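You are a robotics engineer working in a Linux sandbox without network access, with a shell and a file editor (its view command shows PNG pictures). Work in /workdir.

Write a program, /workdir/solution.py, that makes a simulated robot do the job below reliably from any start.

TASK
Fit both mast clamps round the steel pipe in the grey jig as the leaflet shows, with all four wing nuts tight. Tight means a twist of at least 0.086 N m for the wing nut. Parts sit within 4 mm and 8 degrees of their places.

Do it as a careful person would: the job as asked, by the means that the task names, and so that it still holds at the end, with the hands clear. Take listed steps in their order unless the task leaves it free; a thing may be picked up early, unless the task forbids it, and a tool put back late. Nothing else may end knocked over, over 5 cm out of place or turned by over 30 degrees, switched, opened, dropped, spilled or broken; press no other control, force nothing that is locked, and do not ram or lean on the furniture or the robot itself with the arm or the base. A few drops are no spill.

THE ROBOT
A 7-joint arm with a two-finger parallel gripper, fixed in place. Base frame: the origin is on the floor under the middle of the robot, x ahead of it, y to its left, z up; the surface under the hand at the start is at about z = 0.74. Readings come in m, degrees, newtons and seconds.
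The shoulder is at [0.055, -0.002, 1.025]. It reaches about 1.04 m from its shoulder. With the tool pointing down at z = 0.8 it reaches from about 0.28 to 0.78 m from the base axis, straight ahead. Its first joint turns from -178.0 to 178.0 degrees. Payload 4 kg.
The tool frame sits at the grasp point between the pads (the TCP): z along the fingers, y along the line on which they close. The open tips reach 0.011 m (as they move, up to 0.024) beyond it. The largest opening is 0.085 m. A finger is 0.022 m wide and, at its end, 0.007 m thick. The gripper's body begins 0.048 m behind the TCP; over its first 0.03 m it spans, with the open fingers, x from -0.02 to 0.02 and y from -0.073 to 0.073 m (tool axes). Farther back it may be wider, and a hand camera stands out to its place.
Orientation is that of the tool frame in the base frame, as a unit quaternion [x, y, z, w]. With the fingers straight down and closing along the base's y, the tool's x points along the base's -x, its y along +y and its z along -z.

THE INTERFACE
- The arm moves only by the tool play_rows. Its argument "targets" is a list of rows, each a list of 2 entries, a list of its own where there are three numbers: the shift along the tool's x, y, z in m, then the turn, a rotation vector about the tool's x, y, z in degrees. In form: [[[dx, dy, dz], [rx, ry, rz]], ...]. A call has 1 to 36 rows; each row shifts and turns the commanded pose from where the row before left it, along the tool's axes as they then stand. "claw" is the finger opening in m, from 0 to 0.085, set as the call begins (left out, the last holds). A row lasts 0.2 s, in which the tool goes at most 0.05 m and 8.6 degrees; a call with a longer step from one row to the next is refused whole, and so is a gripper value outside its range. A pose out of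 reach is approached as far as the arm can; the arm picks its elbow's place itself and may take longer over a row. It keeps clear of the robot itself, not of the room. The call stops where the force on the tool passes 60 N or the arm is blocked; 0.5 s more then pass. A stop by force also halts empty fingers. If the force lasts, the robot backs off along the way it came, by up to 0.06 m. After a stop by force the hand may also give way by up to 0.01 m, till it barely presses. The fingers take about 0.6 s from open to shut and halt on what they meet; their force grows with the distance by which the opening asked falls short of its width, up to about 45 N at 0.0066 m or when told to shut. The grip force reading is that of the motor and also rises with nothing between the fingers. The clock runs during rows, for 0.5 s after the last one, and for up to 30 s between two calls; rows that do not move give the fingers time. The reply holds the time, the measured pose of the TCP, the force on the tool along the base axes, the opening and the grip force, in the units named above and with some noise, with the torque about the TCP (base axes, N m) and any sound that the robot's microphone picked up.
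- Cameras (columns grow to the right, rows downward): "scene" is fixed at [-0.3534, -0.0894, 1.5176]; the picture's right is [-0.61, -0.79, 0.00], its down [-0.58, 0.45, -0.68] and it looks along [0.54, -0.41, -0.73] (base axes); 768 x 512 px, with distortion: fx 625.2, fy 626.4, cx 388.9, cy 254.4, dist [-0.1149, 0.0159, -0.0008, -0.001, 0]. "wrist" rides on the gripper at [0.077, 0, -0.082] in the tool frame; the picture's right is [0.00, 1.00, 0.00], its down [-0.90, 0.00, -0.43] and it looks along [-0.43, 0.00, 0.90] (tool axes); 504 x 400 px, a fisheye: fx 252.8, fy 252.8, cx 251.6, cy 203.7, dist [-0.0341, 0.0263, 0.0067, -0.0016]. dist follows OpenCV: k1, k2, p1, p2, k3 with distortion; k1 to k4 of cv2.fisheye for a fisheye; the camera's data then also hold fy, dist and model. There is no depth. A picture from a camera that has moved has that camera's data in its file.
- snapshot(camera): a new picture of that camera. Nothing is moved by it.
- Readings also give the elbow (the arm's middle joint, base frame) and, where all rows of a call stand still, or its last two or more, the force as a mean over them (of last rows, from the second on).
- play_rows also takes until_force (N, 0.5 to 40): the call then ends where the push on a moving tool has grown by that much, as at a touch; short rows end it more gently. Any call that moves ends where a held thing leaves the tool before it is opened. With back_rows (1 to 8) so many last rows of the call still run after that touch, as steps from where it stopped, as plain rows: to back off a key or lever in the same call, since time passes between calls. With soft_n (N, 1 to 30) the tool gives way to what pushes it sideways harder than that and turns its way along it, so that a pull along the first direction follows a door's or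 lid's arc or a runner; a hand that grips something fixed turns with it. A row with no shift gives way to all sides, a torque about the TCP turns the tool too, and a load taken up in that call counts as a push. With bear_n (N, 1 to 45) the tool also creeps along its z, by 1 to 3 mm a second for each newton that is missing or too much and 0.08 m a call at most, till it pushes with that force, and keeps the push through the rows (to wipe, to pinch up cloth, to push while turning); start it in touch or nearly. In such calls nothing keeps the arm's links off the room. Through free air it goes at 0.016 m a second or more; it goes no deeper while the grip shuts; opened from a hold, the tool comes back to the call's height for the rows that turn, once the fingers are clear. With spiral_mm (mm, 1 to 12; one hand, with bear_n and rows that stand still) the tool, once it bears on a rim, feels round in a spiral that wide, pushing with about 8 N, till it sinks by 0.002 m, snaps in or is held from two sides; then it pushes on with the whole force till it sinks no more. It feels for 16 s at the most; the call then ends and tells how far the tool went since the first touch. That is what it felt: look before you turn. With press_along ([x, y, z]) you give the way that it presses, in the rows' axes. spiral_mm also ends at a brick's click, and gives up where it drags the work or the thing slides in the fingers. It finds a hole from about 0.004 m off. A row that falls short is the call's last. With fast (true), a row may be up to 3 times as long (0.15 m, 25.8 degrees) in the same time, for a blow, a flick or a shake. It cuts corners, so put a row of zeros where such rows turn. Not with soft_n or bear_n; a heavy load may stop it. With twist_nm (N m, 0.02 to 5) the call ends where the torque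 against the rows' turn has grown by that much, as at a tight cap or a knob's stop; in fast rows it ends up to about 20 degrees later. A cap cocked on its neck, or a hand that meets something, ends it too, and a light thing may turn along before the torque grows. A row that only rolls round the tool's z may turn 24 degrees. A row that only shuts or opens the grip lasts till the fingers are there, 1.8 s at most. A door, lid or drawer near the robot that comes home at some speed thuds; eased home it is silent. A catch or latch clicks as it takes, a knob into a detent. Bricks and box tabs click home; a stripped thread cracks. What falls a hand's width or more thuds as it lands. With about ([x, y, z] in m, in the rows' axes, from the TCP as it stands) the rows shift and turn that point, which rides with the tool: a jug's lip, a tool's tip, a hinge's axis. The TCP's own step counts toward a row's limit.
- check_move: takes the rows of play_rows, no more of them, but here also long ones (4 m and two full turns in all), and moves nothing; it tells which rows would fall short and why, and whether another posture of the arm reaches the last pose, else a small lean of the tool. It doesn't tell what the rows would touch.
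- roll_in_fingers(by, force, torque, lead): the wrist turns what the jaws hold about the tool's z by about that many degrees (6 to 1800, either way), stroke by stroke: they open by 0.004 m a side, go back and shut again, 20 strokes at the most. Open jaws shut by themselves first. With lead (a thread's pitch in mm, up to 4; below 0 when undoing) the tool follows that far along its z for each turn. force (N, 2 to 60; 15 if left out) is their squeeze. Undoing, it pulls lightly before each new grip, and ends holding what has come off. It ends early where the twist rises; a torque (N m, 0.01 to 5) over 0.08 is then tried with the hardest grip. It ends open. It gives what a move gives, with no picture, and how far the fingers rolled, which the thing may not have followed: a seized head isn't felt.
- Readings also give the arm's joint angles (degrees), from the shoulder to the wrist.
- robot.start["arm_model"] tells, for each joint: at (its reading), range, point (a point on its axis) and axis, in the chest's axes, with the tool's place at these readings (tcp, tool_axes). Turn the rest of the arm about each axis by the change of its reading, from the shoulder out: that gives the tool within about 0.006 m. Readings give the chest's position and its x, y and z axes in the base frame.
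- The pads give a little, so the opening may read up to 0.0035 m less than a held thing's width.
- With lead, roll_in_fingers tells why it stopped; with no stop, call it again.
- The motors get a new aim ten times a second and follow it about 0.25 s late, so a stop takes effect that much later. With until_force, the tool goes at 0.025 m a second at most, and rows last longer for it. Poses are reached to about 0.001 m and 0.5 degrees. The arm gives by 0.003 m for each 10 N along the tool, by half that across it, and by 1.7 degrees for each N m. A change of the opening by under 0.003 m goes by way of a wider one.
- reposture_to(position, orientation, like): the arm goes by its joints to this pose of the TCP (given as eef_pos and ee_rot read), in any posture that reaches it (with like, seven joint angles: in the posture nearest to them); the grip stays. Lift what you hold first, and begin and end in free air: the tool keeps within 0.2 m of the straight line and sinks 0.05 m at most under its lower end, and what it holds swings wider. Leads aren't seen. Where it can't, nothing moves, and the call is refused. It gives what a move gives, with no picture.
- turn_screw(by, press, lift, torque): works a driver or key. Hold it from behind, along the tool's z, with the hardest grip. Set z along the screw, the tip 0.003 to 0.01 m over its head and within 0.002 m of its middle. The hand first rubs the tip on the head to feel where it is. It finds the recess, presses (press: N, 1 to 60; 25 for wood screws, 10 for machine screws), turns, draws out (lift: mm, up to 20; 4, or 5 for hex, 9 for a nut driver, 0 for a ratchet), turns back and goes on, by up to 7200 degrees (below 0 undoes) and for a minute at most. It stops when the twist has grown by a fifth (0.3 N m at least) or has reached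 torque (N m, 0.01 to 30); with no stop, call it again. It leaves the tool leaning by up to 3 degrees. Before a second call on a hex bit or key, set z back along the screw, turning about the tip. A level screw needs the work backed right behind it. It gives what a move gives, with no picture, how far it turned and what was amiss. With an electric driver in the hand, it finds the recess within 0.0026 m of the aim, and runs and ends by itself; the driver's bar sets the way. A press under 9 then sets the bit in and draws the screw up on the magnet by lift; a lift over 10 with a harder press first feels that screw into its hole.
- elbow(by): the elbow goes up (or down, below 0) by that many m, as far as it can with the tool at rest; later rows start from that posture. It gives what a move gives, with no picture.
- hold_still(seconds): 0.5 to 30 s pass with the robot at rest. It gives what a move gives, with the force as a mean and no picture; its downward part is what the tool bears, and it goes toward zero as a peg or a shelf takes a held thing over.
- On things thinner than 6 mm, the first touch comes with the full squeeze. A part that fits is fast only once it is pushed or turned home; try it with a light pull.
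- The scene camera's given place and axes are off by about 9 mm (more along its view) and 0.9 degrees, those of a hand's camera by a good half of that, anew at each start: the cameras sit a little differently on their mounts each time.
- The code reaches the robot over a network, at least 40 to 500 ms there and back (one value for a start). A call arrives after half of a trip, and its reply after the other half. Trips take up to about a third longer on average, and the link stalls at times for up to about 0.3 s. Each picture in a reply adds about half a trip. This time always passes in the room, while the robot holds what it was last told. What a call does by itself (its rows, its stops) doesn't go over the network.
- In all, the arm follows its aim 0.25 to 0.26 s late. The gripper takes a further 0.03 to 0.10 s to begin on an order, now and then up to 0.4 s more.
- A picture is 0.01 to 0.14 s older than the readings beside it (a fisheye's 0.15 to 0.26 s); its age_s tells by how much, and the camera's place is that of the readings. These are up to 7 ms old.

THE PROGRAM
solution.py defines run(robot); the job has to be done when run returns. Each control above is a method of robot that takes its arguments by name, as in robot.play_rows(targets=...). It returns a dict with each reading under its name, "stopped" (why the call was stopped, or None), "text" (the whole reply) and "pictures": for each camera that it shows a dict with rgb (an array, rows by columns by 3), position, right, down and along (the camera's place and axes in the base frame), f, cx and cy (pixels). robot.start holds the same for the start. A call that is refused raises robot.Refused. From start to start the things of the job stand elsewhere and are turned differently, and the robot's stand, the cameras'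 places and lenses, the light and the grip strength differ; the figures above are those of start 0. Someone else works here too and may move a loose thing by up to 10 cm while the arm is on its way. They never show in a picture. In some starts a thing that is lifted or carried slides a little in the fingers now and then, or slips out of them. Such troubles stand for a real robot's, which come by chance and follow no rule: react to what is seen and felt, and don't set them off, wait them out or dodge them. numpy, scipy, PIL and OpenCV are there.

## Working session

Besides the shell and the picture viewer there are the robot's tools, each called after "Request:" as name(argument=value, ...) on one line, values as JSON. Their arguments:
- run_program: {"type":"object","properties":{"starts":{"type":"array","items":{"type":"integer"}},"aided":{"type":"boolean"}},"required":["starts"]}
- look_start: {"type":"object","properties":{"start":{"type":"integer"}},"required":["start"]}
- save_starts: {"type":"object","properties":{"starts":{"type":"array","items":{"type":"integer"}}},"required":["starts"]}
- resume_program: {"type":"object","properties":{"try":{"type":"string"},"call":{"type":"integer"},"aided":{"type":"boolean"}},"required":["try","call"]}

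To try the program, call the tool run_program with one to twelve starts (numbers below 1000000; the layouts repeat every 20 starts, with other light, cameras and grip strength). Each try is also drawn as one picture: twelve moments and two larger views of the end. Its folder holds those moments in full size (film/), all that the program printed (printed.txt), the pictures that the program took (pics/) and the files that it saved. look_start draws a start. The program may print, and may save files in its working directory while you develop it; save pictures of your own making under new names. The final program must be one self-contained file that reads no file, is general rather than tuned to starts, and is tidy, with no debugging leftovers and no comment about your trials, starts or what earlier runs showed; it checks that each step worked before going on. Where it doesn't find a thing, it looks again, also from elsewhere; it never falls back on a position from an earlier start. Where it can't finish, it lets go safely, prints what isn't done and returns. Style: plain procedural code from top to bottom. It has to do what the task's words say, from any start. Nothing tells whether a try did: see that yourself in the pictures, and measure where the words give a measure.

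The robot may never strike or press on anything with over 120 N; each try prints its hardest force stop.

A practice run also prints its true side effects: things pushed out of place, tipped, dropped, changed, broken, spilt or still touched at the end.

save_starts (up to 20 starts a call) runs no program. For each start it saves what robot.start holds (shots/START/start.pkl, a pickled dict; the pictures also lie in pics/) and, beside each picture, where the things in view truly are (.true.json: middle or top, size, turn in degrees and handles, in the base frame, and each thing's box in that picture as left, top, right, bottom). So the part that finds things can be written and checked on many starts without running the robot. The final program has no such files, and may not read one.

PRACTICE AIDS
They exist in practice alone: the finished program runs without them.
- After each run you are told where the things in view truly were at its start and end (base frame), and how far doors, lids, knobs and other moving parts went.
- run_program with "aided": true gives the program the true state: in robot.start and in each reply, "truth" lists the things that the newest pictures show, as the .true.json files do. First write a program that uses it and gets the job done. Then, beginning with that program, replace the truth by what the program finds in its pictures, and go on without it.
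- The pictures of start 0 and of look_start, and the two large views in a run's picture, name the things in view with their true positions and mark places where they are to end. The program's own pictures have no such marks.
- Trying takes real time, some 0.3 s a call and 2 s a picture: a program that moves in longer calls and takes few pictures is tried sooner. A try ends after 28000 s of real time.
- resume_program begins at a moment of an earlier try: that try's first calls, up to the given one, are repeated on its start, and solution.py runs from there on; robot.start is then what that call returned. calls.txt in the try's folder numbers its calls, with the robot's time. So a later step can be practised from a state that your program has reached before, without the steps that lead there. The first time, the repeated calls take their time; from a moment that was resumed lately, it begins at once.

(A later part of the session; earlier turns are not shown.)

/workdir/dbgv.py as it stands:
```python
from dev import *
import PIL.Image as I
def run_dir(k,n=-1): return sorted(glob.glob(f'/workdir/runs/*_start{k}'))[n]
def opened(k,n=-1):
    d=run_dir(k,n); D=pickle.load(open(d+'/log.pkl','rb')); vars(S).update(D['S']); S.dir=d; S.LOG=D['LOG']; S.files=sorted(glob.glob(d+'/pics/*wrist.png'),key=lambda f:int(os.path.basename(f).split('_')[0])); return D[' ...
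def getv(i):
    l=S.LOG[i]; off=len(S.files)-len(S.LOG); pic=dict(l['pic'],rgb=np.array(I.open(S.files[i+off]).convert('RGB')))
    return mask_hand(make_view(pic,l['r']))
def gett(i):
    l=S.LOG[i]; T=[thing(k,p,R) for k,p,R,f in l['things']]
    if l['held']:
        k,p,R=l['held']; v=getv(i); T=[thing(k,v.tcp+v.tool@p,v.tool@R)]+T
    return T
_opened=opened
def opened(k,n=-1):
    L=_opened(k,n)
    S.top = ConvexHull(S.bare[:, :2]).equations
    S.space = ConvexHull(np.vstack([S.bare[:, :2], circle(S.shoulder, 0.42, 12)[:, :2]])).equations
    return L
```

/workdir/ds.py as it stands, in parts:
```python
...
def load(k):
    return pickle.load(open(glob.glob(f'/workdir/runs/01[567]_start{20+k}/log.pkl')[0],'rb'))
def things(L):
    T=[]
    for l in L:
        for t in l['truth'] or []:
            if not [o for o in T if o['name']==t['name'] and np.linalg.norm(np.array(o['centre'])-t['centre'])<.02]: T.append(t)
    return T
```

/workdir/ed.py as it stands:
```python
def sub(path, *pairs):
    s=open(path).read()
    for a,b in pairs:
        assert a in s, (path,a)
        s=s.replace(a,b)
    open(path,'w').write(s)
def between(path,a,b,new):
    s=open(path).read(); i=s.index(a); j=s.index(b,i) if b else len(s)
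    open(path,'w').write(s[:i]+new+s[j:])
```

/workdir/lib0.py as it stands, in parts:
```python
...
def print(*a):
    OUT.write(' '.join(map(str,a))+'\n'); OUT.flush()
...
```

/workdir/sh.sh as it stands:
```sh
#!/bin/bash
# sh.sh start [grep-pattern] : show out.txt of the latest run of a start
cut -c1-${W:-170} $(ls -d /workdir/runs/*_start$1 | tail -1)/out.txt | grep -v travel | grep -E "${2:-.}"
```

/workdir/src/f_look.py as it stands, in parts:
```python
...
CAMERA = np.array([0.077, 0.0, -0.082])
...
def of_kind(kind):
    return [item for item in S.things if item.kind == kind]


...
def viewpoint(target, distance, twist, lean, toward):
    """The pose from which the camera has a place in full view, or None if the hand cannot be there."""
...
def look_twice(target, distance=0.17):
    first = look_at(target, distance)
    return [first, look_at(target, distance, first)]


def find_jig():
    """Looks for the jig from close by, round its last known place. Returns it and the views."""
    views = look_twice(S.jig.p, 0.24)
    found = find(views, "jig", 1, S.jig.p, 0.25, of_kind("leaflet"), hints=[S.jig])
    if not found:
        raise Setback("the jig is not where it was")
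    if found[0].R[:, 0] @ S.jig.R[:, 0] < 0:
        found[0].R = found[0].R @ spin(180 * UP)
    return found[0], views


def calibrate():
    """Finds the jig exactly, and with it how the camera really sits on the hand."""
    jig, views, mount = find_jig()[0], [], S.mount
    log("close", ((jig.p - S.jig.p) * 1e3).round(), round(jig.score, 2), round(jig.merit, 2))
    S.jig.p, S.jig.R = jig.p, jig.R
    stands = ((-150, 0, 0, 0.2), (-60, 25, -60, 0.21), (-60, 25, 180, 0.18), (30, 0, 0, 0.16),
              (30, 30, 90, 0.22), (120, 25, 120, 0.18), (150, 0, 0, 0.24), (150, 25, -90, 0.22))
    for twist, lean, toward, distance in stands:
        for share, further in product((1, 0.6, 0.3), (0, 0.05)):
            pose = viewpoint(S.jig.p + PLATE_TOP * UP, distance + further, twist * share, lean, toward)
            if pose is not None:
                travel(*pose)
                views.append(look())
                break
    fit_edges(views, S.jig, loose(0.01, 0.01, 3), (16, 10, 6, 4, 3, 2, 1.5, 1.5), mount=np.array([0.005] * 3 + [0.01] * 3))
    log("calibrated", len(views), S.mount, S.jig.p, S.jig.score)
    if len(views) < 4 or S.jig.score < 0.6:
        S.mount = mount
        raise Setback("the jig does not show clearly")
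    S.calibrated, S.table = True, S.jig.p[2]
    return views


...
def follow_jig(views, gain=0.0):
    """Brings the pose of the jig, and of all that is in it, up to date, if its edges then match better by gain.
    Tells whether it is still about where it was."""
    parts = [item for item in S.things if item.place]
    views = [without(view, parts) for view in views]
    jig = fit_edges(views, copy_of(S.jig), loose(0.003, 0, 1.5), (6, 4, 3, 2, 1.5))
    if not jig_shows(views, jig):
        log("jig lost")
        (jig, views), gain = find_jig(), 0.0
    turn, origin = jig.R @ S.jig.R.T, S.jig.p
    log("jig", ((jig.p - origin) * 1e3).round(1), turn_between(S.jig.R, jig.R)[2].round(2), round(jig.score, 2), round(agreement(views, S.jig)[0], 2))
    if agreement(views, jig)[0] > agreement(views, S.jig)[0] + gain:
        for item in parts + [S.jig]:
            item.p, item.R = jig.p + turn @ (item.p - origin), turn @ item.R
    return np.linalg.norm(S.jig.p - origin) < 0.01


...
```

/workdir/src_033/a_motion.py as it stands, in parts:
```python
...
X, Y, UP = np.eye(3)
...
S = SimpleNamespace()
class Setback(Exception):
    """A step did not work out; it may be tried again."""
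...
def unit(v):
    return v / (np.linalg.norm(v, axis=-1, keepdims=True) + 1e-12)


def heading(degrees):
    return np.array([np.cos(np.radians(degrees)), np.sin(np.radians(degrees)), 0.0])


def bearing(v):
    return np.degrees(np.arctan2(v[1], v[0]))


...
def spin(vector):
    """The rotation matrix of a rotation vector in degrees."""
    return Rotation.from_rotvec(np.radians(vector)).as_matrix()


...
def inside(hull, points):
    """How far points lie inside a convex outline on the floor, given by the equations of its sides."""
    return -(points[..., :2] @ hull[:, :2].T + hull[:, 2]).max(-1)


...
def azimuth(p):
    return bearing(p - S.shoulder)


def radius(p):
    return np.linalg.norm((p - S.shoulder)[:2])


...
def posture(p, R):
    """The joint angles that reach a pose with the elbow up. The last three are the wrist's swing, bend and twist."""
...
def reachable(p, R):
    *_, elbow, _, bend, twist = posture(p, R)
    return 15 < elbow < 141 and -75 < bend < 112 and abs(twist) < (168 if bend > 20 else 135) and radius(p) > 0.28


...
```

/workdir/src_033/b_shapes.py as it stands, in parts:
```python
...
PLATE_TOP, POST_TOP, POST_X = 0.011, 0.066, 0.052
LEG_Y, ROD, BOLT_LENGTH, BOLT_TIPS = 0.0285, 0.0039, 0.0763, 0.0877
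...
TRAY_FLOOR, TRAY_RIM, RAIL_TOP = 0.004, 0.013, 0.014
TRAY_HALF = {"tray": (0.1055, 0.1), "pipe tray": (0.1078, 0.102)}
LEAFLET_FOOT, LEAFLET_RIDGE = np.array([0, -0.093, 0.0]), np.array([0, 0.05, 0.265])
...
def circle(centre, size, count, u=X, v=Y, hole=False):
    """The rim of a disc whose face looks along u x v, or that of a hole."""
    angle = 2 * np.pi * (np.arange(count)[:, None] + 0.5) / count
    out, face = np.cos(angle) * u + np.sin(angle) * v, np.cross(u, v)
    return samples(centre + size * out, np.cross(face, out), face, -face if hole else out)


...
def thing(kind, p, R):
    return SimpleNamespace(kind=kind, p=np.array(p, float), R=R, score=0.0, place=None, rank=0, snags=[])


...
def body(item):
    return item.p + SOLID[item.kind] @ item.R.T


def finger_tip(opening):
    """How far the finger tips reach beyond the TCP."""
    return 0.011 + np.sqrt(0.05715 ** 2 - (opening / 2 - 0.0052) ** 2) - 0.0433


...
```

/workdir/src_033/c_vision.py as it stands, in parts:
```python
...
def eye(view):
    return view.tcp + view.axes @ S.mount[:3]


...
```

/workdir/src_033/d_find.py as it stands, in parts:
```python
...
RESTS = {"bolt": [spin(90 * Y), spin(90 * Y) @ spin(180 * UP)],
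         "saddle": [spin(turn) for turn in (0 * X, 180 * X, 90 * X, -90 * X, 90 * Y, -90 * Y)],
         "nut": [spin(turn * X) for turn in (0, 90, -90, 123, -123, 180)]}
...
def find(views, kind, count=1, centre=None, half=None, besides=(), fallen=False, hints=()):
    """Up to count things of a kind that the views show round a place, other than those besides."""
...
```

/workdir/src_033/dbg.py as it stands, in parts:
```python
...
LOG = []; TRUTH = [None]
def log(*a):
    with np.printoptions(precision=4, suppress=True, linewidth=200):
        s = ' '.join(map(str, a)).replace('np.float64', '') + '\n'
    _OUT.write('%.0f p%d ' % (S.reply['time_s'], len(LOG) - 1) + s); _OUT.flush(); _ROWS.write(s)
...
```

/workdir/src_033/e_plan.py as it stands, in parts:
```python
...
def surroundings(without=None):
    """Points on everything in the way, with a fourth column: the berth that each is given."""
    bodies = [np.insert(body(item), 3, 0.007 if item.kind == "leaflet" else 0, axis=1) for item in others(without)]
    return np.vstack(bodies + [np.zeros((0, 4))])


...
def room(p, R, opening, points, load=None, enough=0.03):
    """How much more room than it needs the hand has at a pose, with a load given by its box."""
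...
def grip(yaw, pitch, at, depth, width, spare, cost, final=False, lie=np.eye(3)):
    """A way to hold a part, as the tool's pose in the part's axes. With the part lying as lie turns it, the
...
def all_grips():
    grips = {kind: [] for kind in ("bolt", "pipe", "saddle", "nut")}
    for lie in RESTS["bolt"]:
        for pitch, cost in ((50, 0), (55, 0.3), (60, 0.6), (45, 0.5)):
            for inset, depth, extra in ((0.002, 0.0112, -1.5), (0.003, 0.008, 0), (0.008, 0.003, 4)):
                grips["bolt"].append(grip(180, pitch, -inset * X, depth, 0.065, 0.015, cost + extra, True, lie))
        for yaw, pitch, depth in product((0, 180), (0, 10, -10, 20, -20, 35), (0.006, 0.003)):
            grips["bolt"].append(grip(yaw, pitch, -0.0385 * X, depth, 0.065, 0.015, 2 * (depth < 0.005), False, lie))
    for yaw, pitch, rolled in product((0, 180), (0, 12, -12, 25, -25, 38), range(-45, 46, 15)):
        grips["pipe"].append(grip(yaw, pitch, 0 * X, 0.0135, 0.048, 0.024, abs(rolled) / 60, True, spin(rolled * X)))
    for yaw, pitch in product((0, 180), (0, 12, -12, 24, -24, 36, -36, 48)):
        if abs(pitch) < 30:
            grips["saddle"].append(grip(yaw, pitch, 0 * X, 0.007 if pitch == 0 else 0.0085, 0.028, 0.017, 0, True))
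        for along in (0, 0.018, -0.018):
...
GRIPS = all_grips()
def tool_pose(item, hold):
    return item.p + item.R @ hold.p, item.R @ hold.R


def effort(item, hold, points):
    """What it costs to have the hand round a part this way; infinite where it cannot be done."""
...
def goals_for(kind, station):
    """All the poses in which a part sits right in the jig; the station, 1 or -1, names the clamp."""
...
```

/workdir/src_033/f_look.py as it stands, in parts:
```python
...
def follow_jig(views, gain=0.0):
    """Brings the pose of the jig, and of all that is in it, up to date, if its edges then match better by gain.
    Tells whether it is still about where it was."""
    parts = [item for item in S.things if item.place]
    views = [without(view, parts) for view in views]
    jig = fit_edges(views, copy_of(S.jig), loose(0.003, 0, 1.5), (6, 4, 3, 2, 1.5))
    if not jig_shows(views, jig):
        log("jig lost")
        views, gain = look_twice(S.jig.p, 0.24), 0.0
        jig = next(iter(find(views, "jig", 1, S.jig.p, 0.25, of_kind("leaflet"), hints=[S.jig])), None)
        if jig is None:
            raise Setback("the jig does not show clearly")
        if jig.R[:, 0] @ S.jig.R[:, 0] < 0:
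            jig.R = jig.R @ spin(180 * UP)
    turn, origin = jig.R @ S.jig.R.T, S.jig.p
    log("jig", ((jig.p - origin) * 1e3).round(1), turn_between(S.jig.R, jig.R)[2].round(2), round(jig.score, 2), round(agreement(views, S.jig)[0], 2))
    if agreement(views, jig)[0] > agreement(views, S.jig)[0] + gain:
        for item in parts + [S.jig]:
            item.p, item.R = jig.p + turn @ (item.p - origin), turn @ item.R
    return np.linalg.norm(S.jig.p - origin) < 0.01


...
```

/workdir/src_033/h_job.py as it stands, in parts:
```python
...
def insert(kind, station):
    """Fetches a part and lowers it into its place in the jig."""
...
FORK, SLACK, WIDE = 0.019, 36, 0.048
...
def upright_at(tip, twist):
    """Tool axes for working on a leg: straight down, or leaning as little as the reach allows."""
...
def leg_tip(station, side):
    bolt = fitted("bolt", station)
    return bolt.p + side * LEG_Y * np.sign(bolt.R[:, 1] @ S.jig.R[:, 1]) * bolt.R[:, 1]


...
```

```bash
cd /workdir && cat > e1.py <<'E'
from ed import *
between('src/f_look.py','def find_jig():','def calibrate():','')
sub('src/f_look.py',
('''    jig, views, mount = find_jig()[0], [], S.mount
    log("close", ((jig.p - S.jig.p) * 1e3).round(), round(jig.score, 2), round(jig.merit, 2))
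    S.jig.p, S.jig.R = jig.p, jig.R
''','''    views, mount = [], S.mount
'''),
('''        (jig, views), gain = find_jig(), 0.0
''','''        views, gain = look_twice(S.jig.p, 0.24), 0.0
        found = find(views, "jig", 3, S.jig.p, 0.25, of_kind("leaflet"), hints=[S.jig])
        jig = next((jig for jig in found if inside(S.top, jig.p) > -0.04), None)
        if jig is None:
            raise Setback("the jig does not show clearly")
        if jig.R[:, 0] @ S.jig.R[:, 0] < 0:
            jig.R = jig.R @ spin(180 * UP)
'''))
E
PYTHONPATH=. python e1.py; cat > t36.py <<'E'
from dbgv import *
import dbgv,sys
# feasibility of the plan for a jig that has been moved
def ok_views(target,distance):
    V=[]
    for twist, lean, further in product(range(-120, 121, 30), (0, 10, 20, 30, 40), (0, 0.04, 0.09)):
        for toward in (180,110,-110,0) if lean else (180,):
            pose=viewpoint(target,distance+further,twist,lean,toward)
            if pose is not None:
                s=unit(target-pose[0]-pose[1]@CAMERA)
                if any(s@v<np.cos(np.radians(19)) for v in V): return True
                V.append(s)
    return False
def feas(kind,st,extra):
    pts=surroundings(None)
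    return min(effort(g,h,pts)+h.cost for g in goals_for(kind,st) for h in GRIPS[kind] if h.final)
for lay in map(int,sys.argv[1:]):
    ds=[d for d in sorted(glob.glob('/workdir/runs/0[23]*_start*')) if int(d.split('start')[1])%20==lay and os.path.exists(d+'/log.pkl') and d.split('/')[-1][:3] in('022','026','027','032','033','030','025','023')]
    for d in ds[::-1]:
        D=pickle.load(open(d+'/log.pkl','rb'))
        if len(D['LOG'])>14 and len(D['LOG'][13]['things'])>10 and len(D['LOG'][4]['things'])<=2: break
    vars(S).update(D['S']); S.LOG=D['LOG']; S.held=None
    S.top = ConvexHull(S.bare[:, :2]).equations
    S.space = ConvexHull(np.vstack([S.bare[:, :2], circle(S.shoulder, 0.42, 12)[:, :2]])).equations
    base=[thing(k,p,R) for k,p,R,f in S.LOG[13]['things']]; j0=[t for t in base if t.kind=='jig'][0]
    fixed=[t for t in base if t.kind in('leaflet','tray','pipe tray')]; allp=KDTree(np.vstack([body(t) for t in base if t is not j0])[:,:2])
    out='L%d r%.2f:'%(lay,radius(j0.p))
    for a,dist in product(range(0,360,45),(0.06,0.1)):
        jig=thing('jig',j0.p+dist*heading(azimuth(j0.p)+a),j0.R)
        if allp.query(body(jig)[:,:2])[0].min()<0.005 or inside(S.top,jig.p)<-0.01: continue
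        S.jig=jig; S.things=[t for t in base if t is not j0]+[jig]; bad=[]
        n=0
        for twist, lean, toward, distance in ((-150, 0, 0, 0.2), (-60, 25, -60, 0.21), (-60, 25, 180, 0.18), (30, 0, 0, 0.16),(30, 30, 90, 0.22), (120, 25, 120, 0.18), (150, 0, 0, 0.24), (150, 25, -90, 0.22)):
            n+=any(viewpoint(jig.p+PLATE_TOP*UP,distance+f,twist*s,lean,toward) is not None for s,f in product((1,.6,.3),(0,.05)))
        if n<4: bad.append('cal%d'%n)
        for st in (1,-1):
            if feas('bolt',st,0)==np.inf: bad.append('bolt%d'%st)
            b=goals_for('bolt',st)[0]; b.place=('bolt',st); S.things.append(b)
            if not ok_views(b.p,.14): bad.append('view')
        S.things=[t for t in S.things if t.place or t.kind!='bolt']
        if feas('pipe',0,0)==np.inf: bad.append('pipe')
        S.things=[t for t in S.things if t.kind!='pipe']+[goals_for('pipe',0)[0]]
        for st in (1,-1):
            if feas('saddle',st,0)==np.inf: bad.append('saddle')
            S.things.append(goals_for('saddle',st)[0])
        for st,sd in product((1,-1),repeat=2):
            tip=leg_tip(st,sd); R=upright_at(tip,0); ln=np.degrees(np.arccos(-R[2,2]))
            rm=min(room(tip+.0*UP-finger_tip(FORK)*R[:,2]+.002*UP,R@spin(y*UP),WIDE,np.vstack([np.insert(body(t),3,.007,axis=1) for t in fixed])) for y in range(-150,151,30))
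            if ln>0.5 or not reachable(tip+.035*UP,R): bad.append('lean%d'%round(ln))
            if rm<0: bad.append('room%d'%(rm*1e3))
        out+=' %d/%d r%.2f%s;'%(a,dist*100,radius(jig.p),bad) if bad else ' .'
    print(out.replace("'",""),flush=True)
E
./par.sh t36.py
```

```text
L0 r0.52: . . . . . . . .
L1 r0.63: . .
/workdir/t36.py:47: RuntimeWarning: invalid value encountered in arccos
  tip=leg_tip(st,sd); R=upright_at(tip,0); ln=np.degrees(np.arccos(-R[2,2]))
L2 r0.48: . . . . . . . .
L3 r0.50: . . . . . . . . . .
L4 r0.55: . . . . . . . . .
L5 r0.69: . . . 270/6 r0.69[lean5]; 315/6 r0.73[lean6, lean3, lean11];
L6 r0.49: . . . . . . . . .
L7 r0.50: . . . . . . . . . .
L8 r0.50: . . . . . . . .
L9 r0.53: . . . . .
/workdir/t36.py:47: RuntimeWarning: invalid value encountered in arccos
  tip=leg_tip(st,sd); R=upright_at(tip,0); ln=np.degrees(np.arccos(-R[2,2]))
L10 r0.54: . . . . . .
L11 r0.46: . . . . . . . . .
L12 r0.42: . . . . . . .
L13 r0.48: . 45/6 r0.53[bolt1]; 45/10 r0.56[bolt1]; . . . . . . .
L14 r0.44: . . . . . . . . .
L15 r0.60: . 0/10 r0.70[saddle, lean6, lean8]; . . 225/6 r0.56[bolt-1]; .
L16 r0.46: . . . . . . .
L17 r0.47: . . . . . . . .
L18 r0.55: . . . .
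L19 r0.45: . . . . . . . . . .
```

```bash
cd /workdir && python - <<'E'
s=open('t36.py').read()
s=s.replace("""            if feas('bolt',st,0)==np.inf: bad.append('bolt%d'%st)
""","""            if feas('bolt',st,0)==np.inf:
                bad.append('bolt%d'%st); print('jig',jig.p,bearing(jig.R[:,0])-azimuth(jig.p))
                for g in goals_for('bolt',st):
                    for h in [h for h in GRIPS['bolt'] if h.final][:12:3]:
                        p,R=tool_pose(g,h); print('   ',reachable(p,R),posture(p,R).round(),'z',R[2,2].round(2),[(t.kind,round(room(p,R,h.opening,np.insert(body(t),3,.007*(t.kind=='leaflet'),axis=1))*1e3,1)) for t in S.things if room(p,R,h.opening,np.insert(body(t),3,.007*(t.kind=='leaflet'),axis=1))<.001])
""")
open('t37.py','w').write(s)
E
python t37.py 13 15 2>&1 | cut -c1-200
```

```text
/workdir/t37.py:51: RuntimeWarning: invalid value encountered in arccos
  tip=leg_tip(st,sd); R=upright_at(tip,0); ln=np.degrees(np.arccos(-R[2,2]))
jig [0.56 0.15 0.74] 0.41791887932897254
    False [ 16.  37.   0. 121.   1. -18. 179.] z -0.77 []
    False [ 16.  36.   0. 117.   2.  -8. 178.] z -0.82 []
    False [  17.   36.    0.  112.   -7.    2. -172.] z -0.87 []
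    False [ 16.  39.   0. 125.   1. -29. 180.] z -0.71 []
    False [ 17.  87.   0.   0.   0. 133.   0.] z -0.77 []
    False [ 17.  86.   0.   0.   0. 129.   0.] z -0.82 []
    False [ 17.  84.   0.   0.   0. 126.   0.] z -0.87 []
    False [ 17.  88.   0.   0.   0. 137.   0.] z -0.71 [('leaflet', np.float64(-2.9))]
jig [0.59 0.18 0.74] -2.2496891934474945
    False [  20.   39.    0.  115.   -8.  -14. -175.] z -0.77 []
    False [  20.   39.    0.  111.  -22.   -4. -160.] z -0.82 []
    False [ 20.  39.   0. 106.  14.   6. 164.] z -0.87 []
    False [  20.   40.    0.  119.   -6.  -25. -177.] z -0.71 []
    False [ 19.  87.   0.   0.  -1. 133.  -2.] z -0.77 [('leaflet', np.float64(-0.3))]
    False [ 19.  86.   0.   0.  -1. 129.  -2.] z -0.82 []
    False [ 19.  85.   0.   0.  -1. 125.  -2.] z -0.87 []
    False [ 19.  88.   0.   0.  -2. 137.  -2.] z -0.71 [('leaflet', np.float64(-18.0))]
L13 r0.48: . 45/6 r0.53[bolt1]; 45/10 r0.56[bolt1]; . . . . . . .
jig [0.62 0.   0.74] 174.0718252723686
    False [ -2.  87.   0.   0.  -4. 133.  -6.] z -0.77 []
    False [ -2.  86.   0.   0.  -3. 129.  -5.] z -0.82 []
    False [ -1.  85.   0.   0.  -3. 125.  -5.] z -0.87 []
    False [ -2.  88.   0.   0.  -4. 137.  -6.] z -0.71 []
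    False [   3.   39.    0.  115.  -21.  -15. -166.] z -0.77 []
    False [   2.   39.    0.  111.  -49.   -6. -137.] z -0.82 []
    False [  2.  39.   0. 106.  32.   7. 142.] z -0.87 []
    False [   3.   40.    0.  119.  -14.  -25. -173.] z -0.71 [('bolt', np.float64(-0.3))]
L15 r0.60: . 0/10 r0.70[saddle, lean6, lean8]; . . 225/6 r0.56[bolt-1]; .
```

```bash
cd /workdir && cat > t38.py <<'E'
from dbgv import *
import sys
L=opened(106); print([np.round(r) for r in S.arm['range']])
S.held=None; S.cloth=np.zeros((0,4)); S.top=S.space=-UP[None]
def feas(kind,st):
    pts=surroundings(None)
    return min(effort(g,h,pts)+h.cost for g in goals_for(kind,st) for h in GRIPS[kind] if h.final)
yaws=list(range(0,20,2))+list(range(20,91,5))
print('      ',' '.join('%2d'%y for y in yaws))
for r in np.arange(.34,.77,.03):
    o='%.2f  '%r
    for y in yaws:
        S.jig=thing('jig',[.055+r,0,S.table],spin(y*UP)); S.things=[S.jig]; c=''
        for st in (1,-1):
            f=feas('bolt',st); c+='X' if f==np.inf else '.' if f<2 else str(min(9,int(f)))
            b=goals_for('bolt',st)[0]; b.place=('bolt',st); S.things.append(b)
        o+=' '+c
    print(o,flush=True)
E
python t38.py
```

```text
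[array([-175.,  175.]), array([-126.,  126.]), array([-175.,  175.]), array([  2., 145.]), array([-175.,  175.]), array([-117.,  117.]), array([-175.,  175.])]
        0  2  4  6  8 10 12 14 16 18 20 25 30 35 40 45 50 55 60 65 70 75 80 85 90
0.34   .. .. .. .. .. .. .. .. .. .. .. .. .. .. .. .. .. .. .. .. .. .. .. .. ..
0.37   .. .. .. .. .. .. .. .. .. .. .. .. .. .. .. .. .. .. .. .. .. .. .. .. ..
0.40   .. .. .. .. .. .. .. .. .. .. .. .. .. .. .. .. .. .. .. .. .. .. .. .. ..
0.43   .. .. .. .. .. .. .. .. .. .. .. .. .. .. .. .. .. .. .. .. .. .. .. .. ..
0.46   .. .. .. .. .. .. .. .. .. .. .. .. .. .. .. .. .. .. .. .. .. .. .. .. ..
0.49   2. 2. 2. 2. 2. 2. 2. 2. 2. 2. 2. .. .. .. .. .. .. .. .. .. .. .. .. .. ..
0.52   X. 3. 3. 3. 3. 3. 3. 2. 2. .. .. .. .. .. .. .. .. .. .. .. .. .. .. .. ..
0.55   X. X. X. 3. 3. 2. 2. 2. .. .. .. .. .. .. .. .. .. .. .. .. .. .. .. .. ..
0.58   X2 X2 22 22 22 22 22 22 .2 .2 .. .. .. .. .. .. .. .. .. .. .. .. .. .. ..
0.61   X3 43 23 23 23 23 22 .2 .. .. .. .. .. .. .. .. .. .. .. .. .. .. .. .. ..
0.64   XX X8 X3 23 .3 .2 .2 .. .. .. .. .. .. .. .. .. .. .. .. .. .. .. .. .. ..
0.67   XX .X .X .2 .2 .2 .2 .. .. .. .. .. .. .. .. .. .. .. .. .. .. .. .. .. ..
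0.70   XX X2 32 .2 .2 .2 .2 .. .. .. .. .. .. .. .. .. .. .. .. .. .. .. .. .. ..
0.73   XX XX 22 .2 .. .. .. .. .. .. .. .. .. .. .. .. .. .. .. .. .. .. .. 2X XX
0.76   XX 4X 22 2. .. .. .. .. .. .. .. .. .. .. .. .. .. .. .. .. .. XX XX XX XX
```

```bash
cd /workdir && cat > e1.py <<'E'
from ed import *
sub('src/e_plan.py',
('''        for pitch, cost in ((50, 0), (55, 0.3), (60, 0.6), (45, 0.5)):
''','''        for yaw, pitch, cost in ((180, 50, 0), (180, 55, 0.3), (180, 60, 0.6), (180, 45, 0.5), (0, -36, 8), (0, -32, 9)):
'''),('grip(180, pitch, -inset * X','grip(yaw, pitch, -inset * X'))
E
PYTHONPATH=. python e1.py; cat > t39.py <<'E'
from dbgv import *
L=opened(106)
S.held=None; S.cloth=np.zeros((0,4)); S.top=S.space=-UP[None]
S.jig=thing('jig',[.055+.58,0,S.table],np.eye(3)); S.things=[S.jig]
tray=thing('pipe tray',[.6,.3,S.table],spin(-90*UP))
for yaw,pitch in [(180,50),(0,-45),(0,-40),(0,-36),(0,-32),(0,-28)]:
  for inset,depth in ((0.002, 0.0112), (0.003, 0.008), (0.008, 0.003),(0.003,0.003),(0.0,0.008),(0.0,0.003)):
    h=grip(yaw,pitch,-inset*X,depth,.065,.015,0,True,RESTS['bolt'][0])
    S.things=[S.jig]; g=goals_for('bolt',1); pts=surroundings()
    ins=[(room(*tool_pose(k,h),h.opening,pts)*1e3,posture(*tool_pose(k,h))[4:].round()) for k in g]
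    S.things=[]; b=thing('bolt',[.6,0,S.table+ROD],spin(120*UP)@RESTS['bolt'][0]); a=room(*tool_pose(b,h),h.opening,np.zeros((0,4)))
    b.p[2]+=0.010; c=room(*tool_pose(b,h),h.opening,np.zeros((0,4)))
    print(yaw,pitch,inset,depth,'insert %.1f'%ins[0][0],ins[0][1],ins[1][1],'table %.1f rails %.1f'%(a*1e3,c*1e3),'tip in tool',((-h.p)@h.R*1e3).round(1))
E
python t39.py
```

```text
180 50 0.002 0.0112 insert 6.1 [  0. -12. 180.] [  0. 133.   0.] table -4.7 rails 9.3 tip in tool [-5.   0.   7.7]
180 50 0.003 0.008 insert 6.6 [  0. -13. 180.] [  0. 133.   0.] table -1.5 rails 12.5 tip in tool [-7.7  0.   9.4]
180 50 0.008 0.003 insert 6.5 [  0. -14. 180.] [  0. 133.   0.] table 7.5 rails 17.5 tip in tool [-14.2   0.    9.4]
180 50 0.003 0.003 insert 10.3 [  0. -13. 180.] [  0. 133.   0.] table 7.5 rails 17.5 tip in tool [-11.    0.   13.3]
180 50 0.0 0.008 insert 9.3 [  0. -12. 180.] [  0. 133.   0.] table -1.5 rails 12.5 tip in tool [-5.8  0.  11.7]
180 50 0.0 0.003 insert 12.6 [  0. -13. 180.] [  0. 133.   0.] table 7.5 rails 17.5 tip in tool [-9.   0.  15.6]
0 -45 0.002 0.0112 insert 6.4 [  0. -22.  -0.] [   0.  137. -180.] table -13.8 rails -3.8 tip in tool [ 4.5 -0.   8.6]
0 -45 0.003 0.008 insert 5.9 [  0. -23.  -0.] [   0.  137. -180.] table -10.6 rails -0.6 tip in tool [ 7.5 -0.  10.1]
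0 -45 0.008 0.003 insert 5.4 [  0. -24.  -0.] [   0.  136. -180.] table -5.6 rails 4.4 tip in tool [14.5  0.  10.1]
0 -45 0.003 0.003 insert 8.9 [  0. -24.  -0.] [   0.  137. -180.] table -5.6 rails 4.4 tip in tool [11.  -0.  13.7]
0 -45 0.0 0.008 insert 8.8 [  0. -23.  -0.] [   0.  137. -180.] table -10.6 rails -0.6 tip in tool [ 5.3 -0.  12.3]
0 -45 0.0 0.003 insert 11.1 [  0. -23.  -0.] [   0.  137. -180.] table -5.6 rails 4.4 tip in tool [ 8.9 -0.  15.8]
0 -40 0.002 0.0112 insert 6.9 [  0. -33.  -0.] [   0.  140. -180.] table -4.1 rails 6.8 tip in tool [ 3.8 -0.   9.3]
0 -40 0.003 0.008 insert 5.4 [  0. -34.  -0.] [   0.  140. -180.] table -0.9 rails 10.0 tip in tool [ 7.1 -0.  10.8]
0 -40 0.008 0.003 insert 4.2 [  0. -35.  -0.] [   0.  140. -180.] table 5.0 rails 15.0 tip in tool [14.8  0.  10.8]
0 -40 0.003 0.003 insert 7.4 [  0. -35.  -0.] [   0.  140. -180.] table 5.0 rails 15.0 tip in tool [11. -0. 14.]
0 -40 0.0 0.008 insert 8.3 [  0. -33.  -0.] [   0.  140. -180.] table -0.9 rails 10.0 tip in tool [ 4.8 -0.  12.7]
0 -40 0.0 0.003 insert 9.6 [  0. -34.  -0.] [   0.  140. -180.] table 5.0 rails 15.0 tip in tool [ 8.7 -0.  15.9]
0 -36 0.002 0.0112 insert 7.2 [  0. -42.  -0.] [   0.  143. -180.] table -3.9 rails 10.1 tip in tool [ 3.1 -0.   9.8]
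0 -36 0.003 0.008 insert 5.2 [  0. -42.  -0.] [   0.  143. -180.] table -0.7 rails 13.3 tip in tool [ 6.6 -0.  11.2]
0 -36 0.008 0.003 insert 3.2 [  0. -44.  -0.] [   0.  143. -180.] table 8.3 rails 18.3 tip in tool [14.9  0.  11.4]
0 -36 0.003 0.003 insert 6.1 [  0. -43.  -0.] [   0.  143. -180.] table 8.3 rails 18.3 tip in tool [10.9  0.  14.3]
0 -36 0.0 0.008 insert 8.2 [  0. -42.  -0.] [   0.  143. -180.] table -0.7 rails 13.3 tip in tool [ 4.2 -0.  13. ]
0 -36 0.0 0.003 insert 8.3 [  0. -43.  -0.] [   0.  143. -180.] table 8.3 rails 18.3 tip in tool [ 8.4 -0.  16.1]
0 -32 0.002 0.0112 insert 7.9 [  0. -50.  -0.] [   0.  146. -180.] table -3.7 rails 10.3 tip in tool [ 2.1 -0.  10.2]
0 -32 0.003 0.008 insert 5.3 [  0. -51.  -0.] [   0.  146. -180.] table -0.5 rails 13.5 tip in tool [ 6.  -0.  11.6]
0 -32 0.008 0.003 insert 2.1 [  0. -53.  -0.] [   0.  146. -180.] table 8.5 rails 18.5 tip in tool [15.   0.  11.9]
0 -32 0.003 0.003 insert 4.9 [  0. -52.  -0.] [   0.  146. -180.] table 8.5 rails 18.5 tip in tool [10.7  0.  14.5]
0 -32 0.0 0.008 insert 8.3 [  0. -51.  -0.] [   0.  146. -180.] table -0.5 rails 13.5 tip in tool [ 3.5 -0.  13.2]
0 -32 0.0 0.003 insert 7.2 [  0. -52.  -0.] [   0.  146. -180.] table 8.5 rails 18.5 tip in tool [ 8.2 -0.  16.1]
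0 -28 0.002 0.0112 insert 9.0 [  0. -59.  -0.] [   0.  149. -180.] table -3.5 rails 10.5 tip in tool [ 0.8 -0.  10.6]
0 -28 0.003 0.008 insert 6.0 [  0. -60.  -0.] [   0.  149. -180.] table -0.3 rails 13.7 tip in tool [ 5.1 -0.  12. ]
0 -28 0.008 0.003 insert 1.1 [  0. -62.  -0.] [   0.  148. -180.] table 8.7 rails 18.7 tip in tool [14.9  0.  12.5]
0 -28 0.003 0.003 insert 3.7 [  0. -61.  -0.] [   0.  149. -180.] table 8.7 rails 18.7 tip in tool [10.5  0.  14.8]
0 -28 0.0 0.008 insert 8.9 [  0. -59.  -0.] [   0.  149. -180.] table -0.3 rails 13.7 tip in tool [ 2.5 -0.  13.4]
0 -28 0.0 0.003 insert 6.2 [  0. -61.  -0.] [   0.  149. -180.] table 8.7 rails 18.7 tip in tool [ 7.8 -0.  16.2]
```

```bash
cd /workdir && cat > e1.py <<'E'
from ed import *
sub('src/e_plan.py',('(0, -36, 8), (0, -32, 9)','(0, -40, 5), (0, -36, 5.5)'))
sub('src/f_look.py',('''    S.calibrated, S.table = True, S.jig.p[2]
''','''    if S.jig.R[:, 0] @ heading(azimuth(S.jig.p)) < 0:  # x points to the farther clamp, which is fitted first
        S.jig.R = S.jig.R @ spin(180 * UP)
    S.calibrated, S.table = True, S.jig.p[2]
'''))
E
PYTHONPATH=. python e1.py; python t38.py | tail -16; python build.py 3 4; cat >> solution.py <<'E'
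for _h in GRIPS['bolt']:
    if _h.final and _h.cost < 6 - 1.5 or _h.final and (RESTS['bolt'][0] @ _h.R)[0, 0] * 0 == 1: pass
def _camera_below(h):
    return (h.R[:, 0])[2] < 0
for _h in GRIPS['bolt']:
    if _h.final and _camera_below(_h): _h.final = False
E
python - <<'E'
import os; os.chdir('/tmp')
exec(open('/workdir/solution.py').read())
print([(round(h.cost,1)) for h in GRIPS['bolt'] if h.final])
E
```

```text
        0  2  4  6  8 10 12 14 16 18 20 25 30 35 40 45 50 55 60 65 70 75 80 85 90
0.34   .. .. .. .. .. .. .. .. .. .. .. .. .. .. .. .. .. .. .. .. .. .. .. .. ..
0.37   .. .. .. .. .. .. .. .. .. .. .. .. .. .. .. .. .. .. .. .. .. .. .. .. ..
0.40   .. .. .. .. .. .. .. .. .. .. .. .. .. .. .. .. .. .. .. .. .. .. .. .. ..
0.43   .. .. .. .. .. .. .. .. .. .. .. .. .. .. .. .. .. .. .. .. .. .. .. .. ..
0.46   .. .. .. .. .. .. .. .. .. .. .. .. .. .. .. .. .. .. .. .. .. .. .. .. ..
0.49   2. 2. 2. 2. 2. 2. 2. 2. 2. 2. 2. .. .. .. .. .. .. .. .. .. .. .. .. .. ..
0.52   5. 3. 3. 3. 3. 3. 3. 2. 2. .. .. .. .. .. .. .. .. .. .. .. .. .. .. .. ..
0.55   5. 5. 5. 3. 3. 2. 2. 2. .. .. .. .. .. .. .. .. .. .. .. .. .. .. .. .. ..
0.58   52 52 22 22 22 22 22 22 .2 .2 .. .. .. .. .. .. .. .. .. .. .. .. .. .. ..
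0.61   53 43 23 23 23 23 22 .2 .. .. .. .. .. .. .. .. .. .. .. .. .. .. .. .. ..
0.64   55 55 53 23 .3 .2 .2 .. .. .. .. .. .. .. .. .. .. .. .. .. .. .. .. .. ..
0.67   55 .5 .5 .2 .2 .2 .2 .. .. .. .. .. .. .. .. .. .. .. .. .. .. .. .. .. ..
0.70   55 52 32 .2 .2 .2 .2 .. .. .. .. .. .. .. .. .. .. .. .. .. .. .. .. .. ..
0.73   55 55 22 .2 .. .. .. .. .. .. .. .. .. .. .. .. .. .. .. .. .. .. .. 2X XX
0.76   55 45 22 2. .. .. .. .. .. .. .. .. .. .. .. .. .. .. .. .. .. XX XX XX XX
[4.8, 6.3, 10.3, 5.2, 6.7, 10.7, 4.8, 6.3, 10.3, 5.2, 6.7, 10.7]
```

Request:
run_program(starts=[13,6,7,3,15,10], aided=true)

```text
start 13: the program ran to its end; ended at 1558 s after 952 calls; force stops 0; side effects: none; picture: runs/035_start13/film.png
truly, at the start (base frame, m): grey clamp jig middle [0.531, 0.1, 0.773], turned -163.0 degrees; short steel pipe middle [0.671, 0.427, 0.77], turned -89.0 degrees; u-bolt middle [0.57, 0.477, 0.758], turned -179.0 degrees; pipe saddle middle [0.623, -0.121, 0.756], turned -10.0 degrees; u-bolt middle [0.572, 0.373, 0.758], turned -179.0 degrees; pipe saddle middle [0.438, -0.138, 0.752], turned 2.0 degrees; wing nut middle [0.72, 0.22, 0.75], turned -89.0 degrees; wing nut middle [0.724, -0.206, 0.75], turned 33.0 degrees; wing nut middle [0.637, -0.216, 0.754], turned 61.0 degrees; wing nut middle [0.463, -0.039, 0.75], turned -104.0 degrees; red pipe tray middle [0.617, 0.426, 0.749], turned -89.0 degrees
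truly, at the end (base frame, m): grey clamp jig middle [0.531, 0.1, 0.773], turned -163.0 degrees; short steel pipe middle [0.671, 0.427, 0.77], turned -89.0 degrees; u-bolt middle [0.425, 0.412, 0.744], turned -117.0 degrees; pipe saddle middle [0.623, -0.121, 0.756], turned -10.0 degrees; u-bolt middle [0.581, 0.115, 0.79], turned 17.0 degrees; pipe saddle middle [0.438, -0.138, 0.752], turned 2.0 degrees; wing nut middle [0.72, 0.22, 0.75], turned -89.0 degrees; wing nut middle [0.724, -0.206, 0.75], turned 33.0 degrees; wing nut middle [0.637, -0.216, 0.754], turned 61.0 degrees; wing nut middle [0.463, -0.039, 0.75], turned -104.0 degrees; red pipe tray middle [0.617, 0.426, 0.749], turned -89.0 degrees
Setback: there is no good grip on the bolt
Setback: there is no good grip on the bolt
Setback: there is no good grip on the bolt
Setback: there is no good grip on the bolt
Not done: set a U-bolt into the jig

start 6: the program ran to its end; ended at 495 s after 244 calls; force stops 0; side effects: none; picture: runs/035_start6/film.png
truly, at the start (base frame, m): grey clamp jig middle [0.546, -0.083, 0.773], turned -167.0 degrees; short steel pipe middle [0.513, 0.145, 0.764], turned -82.0 degrees; u-bolt middle [0.612, 0.342, 0.758], turned -180.0 degrees; pipe saddle middle [0.675, -0.291, 0.756], turned -90.0 degrees; u-bolt middle [0.612, 0.238, 0.758], turned -180.0 degrees; pipe saddle middle [0.467, -0.338, 0.752], turned -41.0 degrees; wing nut middle [0.69, -0.376, 0.754], turned 150.0 degrees; wing nut middle [0.555, -0.446, 0.75], turned -135.0 degrees; wing nut middle [0.62, -0.355, 0.754], turned 69.0 degrees; wing nut middle [0.754, -0.136, 0.75], turned -65.0 degrees; red pipe tray middle [0.658, 0.29, 0.749], turned -90.0 degrees
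truly, at the end (base frame, m): grey clamp jig middle [0.546, -0.083, 0.773], turned -167.0 degrees; short steel pipe middle [0.513, 0.145, 0.764], turned -82.0 degrees; u-bolt middle [0.495, -0.094, 0.79], turned -167.0 degrees; pipe saddle middle [0.675, -0.291, 0.756], turned -90.0 degrees; u-bolt middle [0.597, -0.072, 0.79], turned 13.0 degrees; pipe saddle middle [0.467, -0.338, 0.752], turned -41.0 degrees; wing nut middle [0.69, -0.376, 0.754], turned 150.0 degrees; wing nut middle [0.555, -0.446, 0.75], turned -135.0 degrees; wing nut middle [0.62, -0.355, 0.754], turned 69.0 degrees; wing nut middle [0.754, -0.136, 0.75], turned -65.0 degrees; red saddle tray middle [0.66, -0.286, 0.746], turned -86.0 degrees; mast clamps leaflet middle [0.894, 0.041, 0.873], turned -86.0 degrees
Both clamps are fitted and tight.

start 7: the program ran to its end; ended at 1889 s after 1004 calls; force stops 0; side effects: none; picture: runs/035_start7/film.png
truly, at the start (base frame, m): grey clamp jig middle [0.558, -0.081, 0.773], turned -173.0 degrees; short steel pipe middle [0.708, 0.222, 0.77], turned -91.0 degrees; u-bolt middle [0.608, 0.275, 0.758], turned 179.0 degrees; pipe saddle middle [0.756, -0.335, 0.756], turned 154.0 degrees; u-bolt middle [0.607, 0.171, 0.758], turned 179.0 degrees; pipe saddle middle [0.49, -0.323, 0.752], turned -142.0 degrees; wing nut middle [0.499, 0.047, 0.75], turned -27.0 degrees; wing nut middle [0.491, -0.217, 0.75], turned 14.0 degrees; wing nut middle [0.737, -0.141, 0.75], turned -121.0 degrees; wing nut middle [0.655, -0.367, 0.754], turned 11.0 degrees; red pipe tray middle [0.654, 0.222, 0.749], turned -91.0 degrees
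truly, at the end (base frame, m): grey clamp jig middle [0.558, -0.081, 0.773], turned -173.0 degrees; short steel pipe middle [0.708, 0.222, 0.77], turned -91.0 degrees; u-bolt middle [0.47, 0.365, 0.744], turned 129.0 degrees; pipe saddle middle [0.756, -0.335, 0.756], turned 154.0 degrees; u-bolt middle [0.609, -0.074, 0.79], turned 6.0 degrees; pipe saddle middle [0.49, -0.323, 0.752], turned -142.0 degrees; wing nut middle [0.499, 0.047, 0.75], turned -27.0 degrees; wing nut middle [0.491, -0.217, 0.75], turned 14.0 degrees; wing nut middle [0.737, -0.141, 0.75], turned -121.0 degrees; wing nut middle [0.655, -0.367, 0.754], turned 11.0 degrees; red pipe tray middle [0.654, 0.222, 0.749], turned -91.0 degrees
Setback: there is no good grip on the bolt
Setback: there is no good grip on the bolt
Setback: there is no good grip on the bolt
Setback: there is no good grip on the bolt
Not done: set a U-bolt into the jig

start 3: the program ran to its end; ended at 1618 s after 965 calls; force stops 0; side effects: none; picture: runs/035_start3/film.png
truly, at the start (base frame, m): grey clamp jig middle [0.54, 0.133, 0.773], turned -178.0 degrees; short steel pipe middle [0.693, 0.335, 0.77], turned -92.0 degrees; u-bolt middle [0.594, 0.389, 0.758], turned 178.0 degrees; pipe saddle middle [0.592, -0.389, 0.752], turned 91.0 degrees; u-bolt middle [0.591, 0.285, 0.758], turned 178.0 degrees; pipe saddle middle [0.673, -0.257, 0.756], turned -100.0 degrees; wing nut middle [0.622, -0.029, 0.75], turned -84.0 degrees; wing nut middle [0.81, -0.211, 0.75], turned 95.0 degrees; wing nut middle [0.5, -0.048, 0.75], turned -72.0 degrees; wing nut middle [0.727, 0.009, 0.75], turned -144.0 degrees; red saddle tray middle [0.644, -0.206, 0.746], turned -100.0 degrees
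truly, at the end (base frame, m): grey clamp jig middle [0.54, 0.133, 0.773], turned -178.0 degrees; short steel pipe middle [0.693, 0.335, 0.77], turned -92.0 degrees; u-bolt middle [0.467, 0.38, 0.744], turned -109.0 degrees; pipe saddle middle [0.592, -0.389, 0.752], turned 91.0 degrees; u-bolt middle [0.592, 0.135, 0.79], turned 2.0 degrees; pipe saddle middle [0.673, -0.257, 0.756], turned -100.0 degrees; wing nut middle [0.622, -0.029, 0.75], turned -84.0 degrees; wing nut middle [0.81, -0.211, 0.75], turned 95.0 degrees; wing nut middle [0.5, -0.048, 0.75], turned -72.0 degrees; wing nut middle [0.727, 0.009, 0.75], turned -144.0 degrees; red pipe tray middle [0.639, 0.336, 0.749], turned -92.0 degrees
Setback: there is no good grip on the bolt
Setback: there is no good grip on the bolt
Setback: there is no good grip on the bolt
Setback: there is no good grip on the bolt
Not done: set a U-bolt into the jig

start 15: the program ran to its end; ended at 1409 s after 879 calls; force stops 0; side effects: none; picture: runs/035_start15/film.png
truly, at the start (base frame, m): grey clamp jig middle [0.655, 0.048, 0.773], turned -6.0 degrees; short steel pipe middle [0.798, 0.281, 0.77], turned -73.0 degrees; u-bolt middle [0.686, 0.302, 0.758], turned -163.0 degrees; pipe saddle middle [0.595, -0.252, 0.752], turned -44.0 degrees; u-bolt middle [0.716, 0.203, 0.758], turned -163.0 degrees; pipe saddle middle [0.621, -0.437, 0.752], turned 42.0 degrees; wing nut middle [0.862, -0.118, 0.75], turned 82.0 degrees; wing nut middle [0.729, -0.234, 0.754], turned 83.0 degrees; wing nut middle [0.638, -0.073, 0.75], turned 31.0 degrees; wing nut middle [0.577, -0.166, 0.75], turned -115.0 degrees; red pipe tray middle [0.745, 0.266, 0.749], turned -73.0 degrees
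truly, at the end (base frame, m): grey clamp jig middle [0.655, 0.048, 0.773], turned -6.0 degrees; short steel pipe middle [0.798, 0.281, 0.77], turned -73.0 degrees; u-bolt middle [0.686, 0.302, 0.758], turned -163.0 degrees; pipe saddle middle [0.595, -0.252, 0.752], turned -44.0 degrees; u-bolt middle [0.573, 0.199, 0.744], turned 117.0 degrees; pipe saddle middle [0.621, -0.437, 0.752], turned 42.0 degrees; wing nut middle [0.862, -0.118, 0.75], turned 82.0 degrees; wing nut middle [0.729, -0.234, 0.754], turned 83.0 degrees; wing nut middle [0.638, -0.073, 0.75], turned 31.0 degrees; wing nut middle [0.577, -0.166, 0.75], turned -115.0 degrees; red pipe tray middle [0.745, 0.266, 0.749], turned -73.0 degrees
Setback: there is no good grip on the bolt
Setback: there is no good grip on the bolt
Setback: there is no good grip on the bolt
Setback: there is no good grip on the bolt
Not done: set a U-bolt into the jig

start 10: the program ran to its end; ended at 361 s after 217 calls; force stops 0; side effects: none; picture: runs/035_start10/film.png
truly, at the start (base frame, m): grey clamp jig middle [0.591, -0.089, 0.773], turned 0.0 degrees; short steel pipe middle [0.672, 0.115, 0.77], turned -86.0 degrees; u-bolt middle [0.567, 0.16, 0.758], turned -176.0 degrees; pipe saddle middle [0.469, -0.253, 0.752], turned 42.0 degrees; u-bolt middle [0.575, 0.056, 0.758], turned -176.0 degrees; pipe saddle middle [0.677, -0.299, 0.752], turned -81.0 degrees; wing nut middle [0.576, -0.281, 0.75], turned -17.0 degrees; wing nut middle [0.426, -0.519, 0.75], turned 174.0 degrees; wing nut middle [0.466, -0.467, 0.75], turned 109.0 degrees; wing nut middle [0.572, -0.575, 0.75], turned 137.0 degrees; red saddle tray middle [0.627, -0.434, 0.746], turned -90.0 degrees
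truly, at the end (base frame, m): grey clamp jig middle [0.591, -0.089, 0.773], turned 0.0 degrees; short steel pipe middle [0.572, 0.411, 0.77], turned -57.0 degrees; u-bolt middle [0.459, 0.4, 0.758], turned -147.0 degrees; pipe saddle middle [0.469, -0.253, 0.752], turned 42.0 degrees; u-bolt middle [0.497, 0.313, 0.753], turned -48.0 degrees; pipe saddle middle [0.677, -0.299, 0.752], turned -81.0 degrees; wing nut middle [0.576, -0.281, 0.75], turned -17.0 degrees; wing nut middle [0.426, -0.519, 0.75], turned 174.0 degrees; wing nut middle [0.466, -0.467, 0.75], turned 109.0 degrees; wing nut middle [0.572, -0.575, 0.75], turned 137.0 degrees; mast clamps leaflet middle [0.847, -0.155, 0.873], turned -90.0 degrees
Setback: a move was stopped: stopped in row 4: the held thing left the tool; the commanded pose is now the measured one
Setback: the fingers met something beside the bolt
Setback: the fingers met something beside the bolt
Setback: the fingers met something beside the bolt
Not done: set a U-bolt into the jig
```

```bash
cd /workdir; ls runs | tail -7; W=200 ./sh.sh 10 | grep -v survey | head -60
```

```text
034_start78
035_start10
035_start13
035_start15
035_start3
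035_start6
035_start7
61 p10 calibrated 7 [ 0.0008 -0.0302 -0.1089  0.0008  0.0006 -0.0025] [ 0.591  -0.0888  0.7407] 0.8379547361049627
61 p10 ## fit_bolt (1,)
88 p12 located bolt [0.6124 0.0594 0.757 ] [-1.   -0.01 -0.02] 0.79 [0.96 0.94] vs [-0.6  0.9 -0. ] tilt 90
88 p12 cost inf
88 p12 makeshift 5.3
88 p12 chosen bolt 0.0783 False False [ 6. 48.  0. 91.  0. 41. 84.]
96 p13 before grip bolt 0.95 0.95 vs [-0.4  0.8 -0.2] tilt 90
117 p14 lowered 19.1 [0.3, 0.4, -5.9]
127 p16 located bolt [0.5587 0.3454 0.7624] [-1.   -0.03 -0.01] 0.83 [0.97 0.97] vs [ 0.2  0.7 -0.3] tilt 90
127 p16 cost inf
127 p16 makeshift 4.2
127 p16 chosen bolt 0.0695 False False [35. 51.  0. 80. -0. 49. -5.]
137 p17 before grip bolt 0.94 0.9 vs [ 0.3  0.7 -0.3] tilt 90
158 p18 lowered 17.4 [-0.7, -0.5, 0.6]
169 p20 located bolt [0.5275 0.3498 0.7573] [-1.   -0.02 -0.01] 0.84 [0.96 0.96] vs [-0.7  0.6 -0.5] tilt 90
169 p20 cost inf
169 p20 makeshift 4.2
169 p20 chosen bolt 0.0698 False False [34. 50.  0. 84. -0. 46. 41.]
177 p21 before grip bolt 0.94 0.89 vs [-0.6  0.6 -0.1] tilt 90
198 p22 lowered 17.9 [-0.3, 0.3, 0.9]
208 p24 located bolt [0.506  0.3532 0.7567] [-1.   -0.02 -0.01] 0.83 [0.94 0.95] vs [-0.3  0.4 -0.9] tilt 90
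208 p24 cost inf
208 p24 makeshift 3.9
208 p24 chosen bolt 0.065 False False [34. 51.  0. 83. -0. 47. 71.]
216 p25 before grip bolt 0.92 0.89 vs [-0.3  0.5 -0.5] tilt 90
237 p26 lowered 16.2 [0.1, -1.3, 0.1]
246 p28 located bolt [0.471  0.3473 0.7546] [-1.   -0.03 -0.07] 0.84 [0.95 0.94] vs [-0.6  0.4  0.1] tilt 97
246 p28 cost inf
246 p28 makeshift 4.1
246 p28 chosen bolt 0.0691 False False [36. 50.  0. 85. -0. 45. 99.]
254 p29 before grip bolt 0.93 0.9 vs [-0.5  0.6 -0.1] tilt 97
267 p29 SETBACK a move was stopped: stopped in row 4: the held thing left the tool; the commanded pose is now the measured one
272 p29 ## fit_bolt (1,)
278 p31 located bolt [0.4707 0.3407 0.7487] [-0.99 -0.01 -0.13] 0.85 [0.96 0.95] vs [-0.8 -0.1  0.6] tilt 98
278 p31 cost inf
278 p31 makeshift 4.0
278 p31 chosen bolt 0.0667 False False [ 35.  49.   0.  87.  -0.  44. 100.]
284 p32 before grip bolt 0.94 0.9 vs [-0.9  0.2  1. ] tilt 98
290 p32 SETBACK the fingers met something beside the bolt
295 p32 ## fit_bolt (1,)
302 p34 located bolt [0.471  0.341  0.7474] [-0.99 -0.02 -0.16] 0.86 [0.96 0.96] vs [-0.8  0.2  0.6] tilt 98
302 p34 cost inf
302 p34 makeshift 4.0
302 p34 chosen bolt 0.0669 False False [ 35.  49.   0.  86.  -0.  44. -80.]
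314 p35 before grip bolt 0.96 0.96 vs [-0.6 -0.   0.3] tilt 98
320 p35 SETBACK the fingers met something beside the bolt
325 p35 ## fit_bolt (1,)
335 p37 located bolt [0.4716 0.3406 0.7474] [-0.99 -0.01 -0.16] 0.85 [0.96 0.96] vs [-0.2 -0.2  0.5] tilt 98
335 p37 makeshift 4.6
335 p37 chosen bolt 0.0772 False False [36. 50.  0. 87. -0. 44.  9.]
345 p38 before grip bolt 0.96 0.96 vs [-0.1 -0.1  0.5] tilt 98
351 p38 SETBACK the fingers met something beside the bolt
356 p38 ## withdraw ()
```

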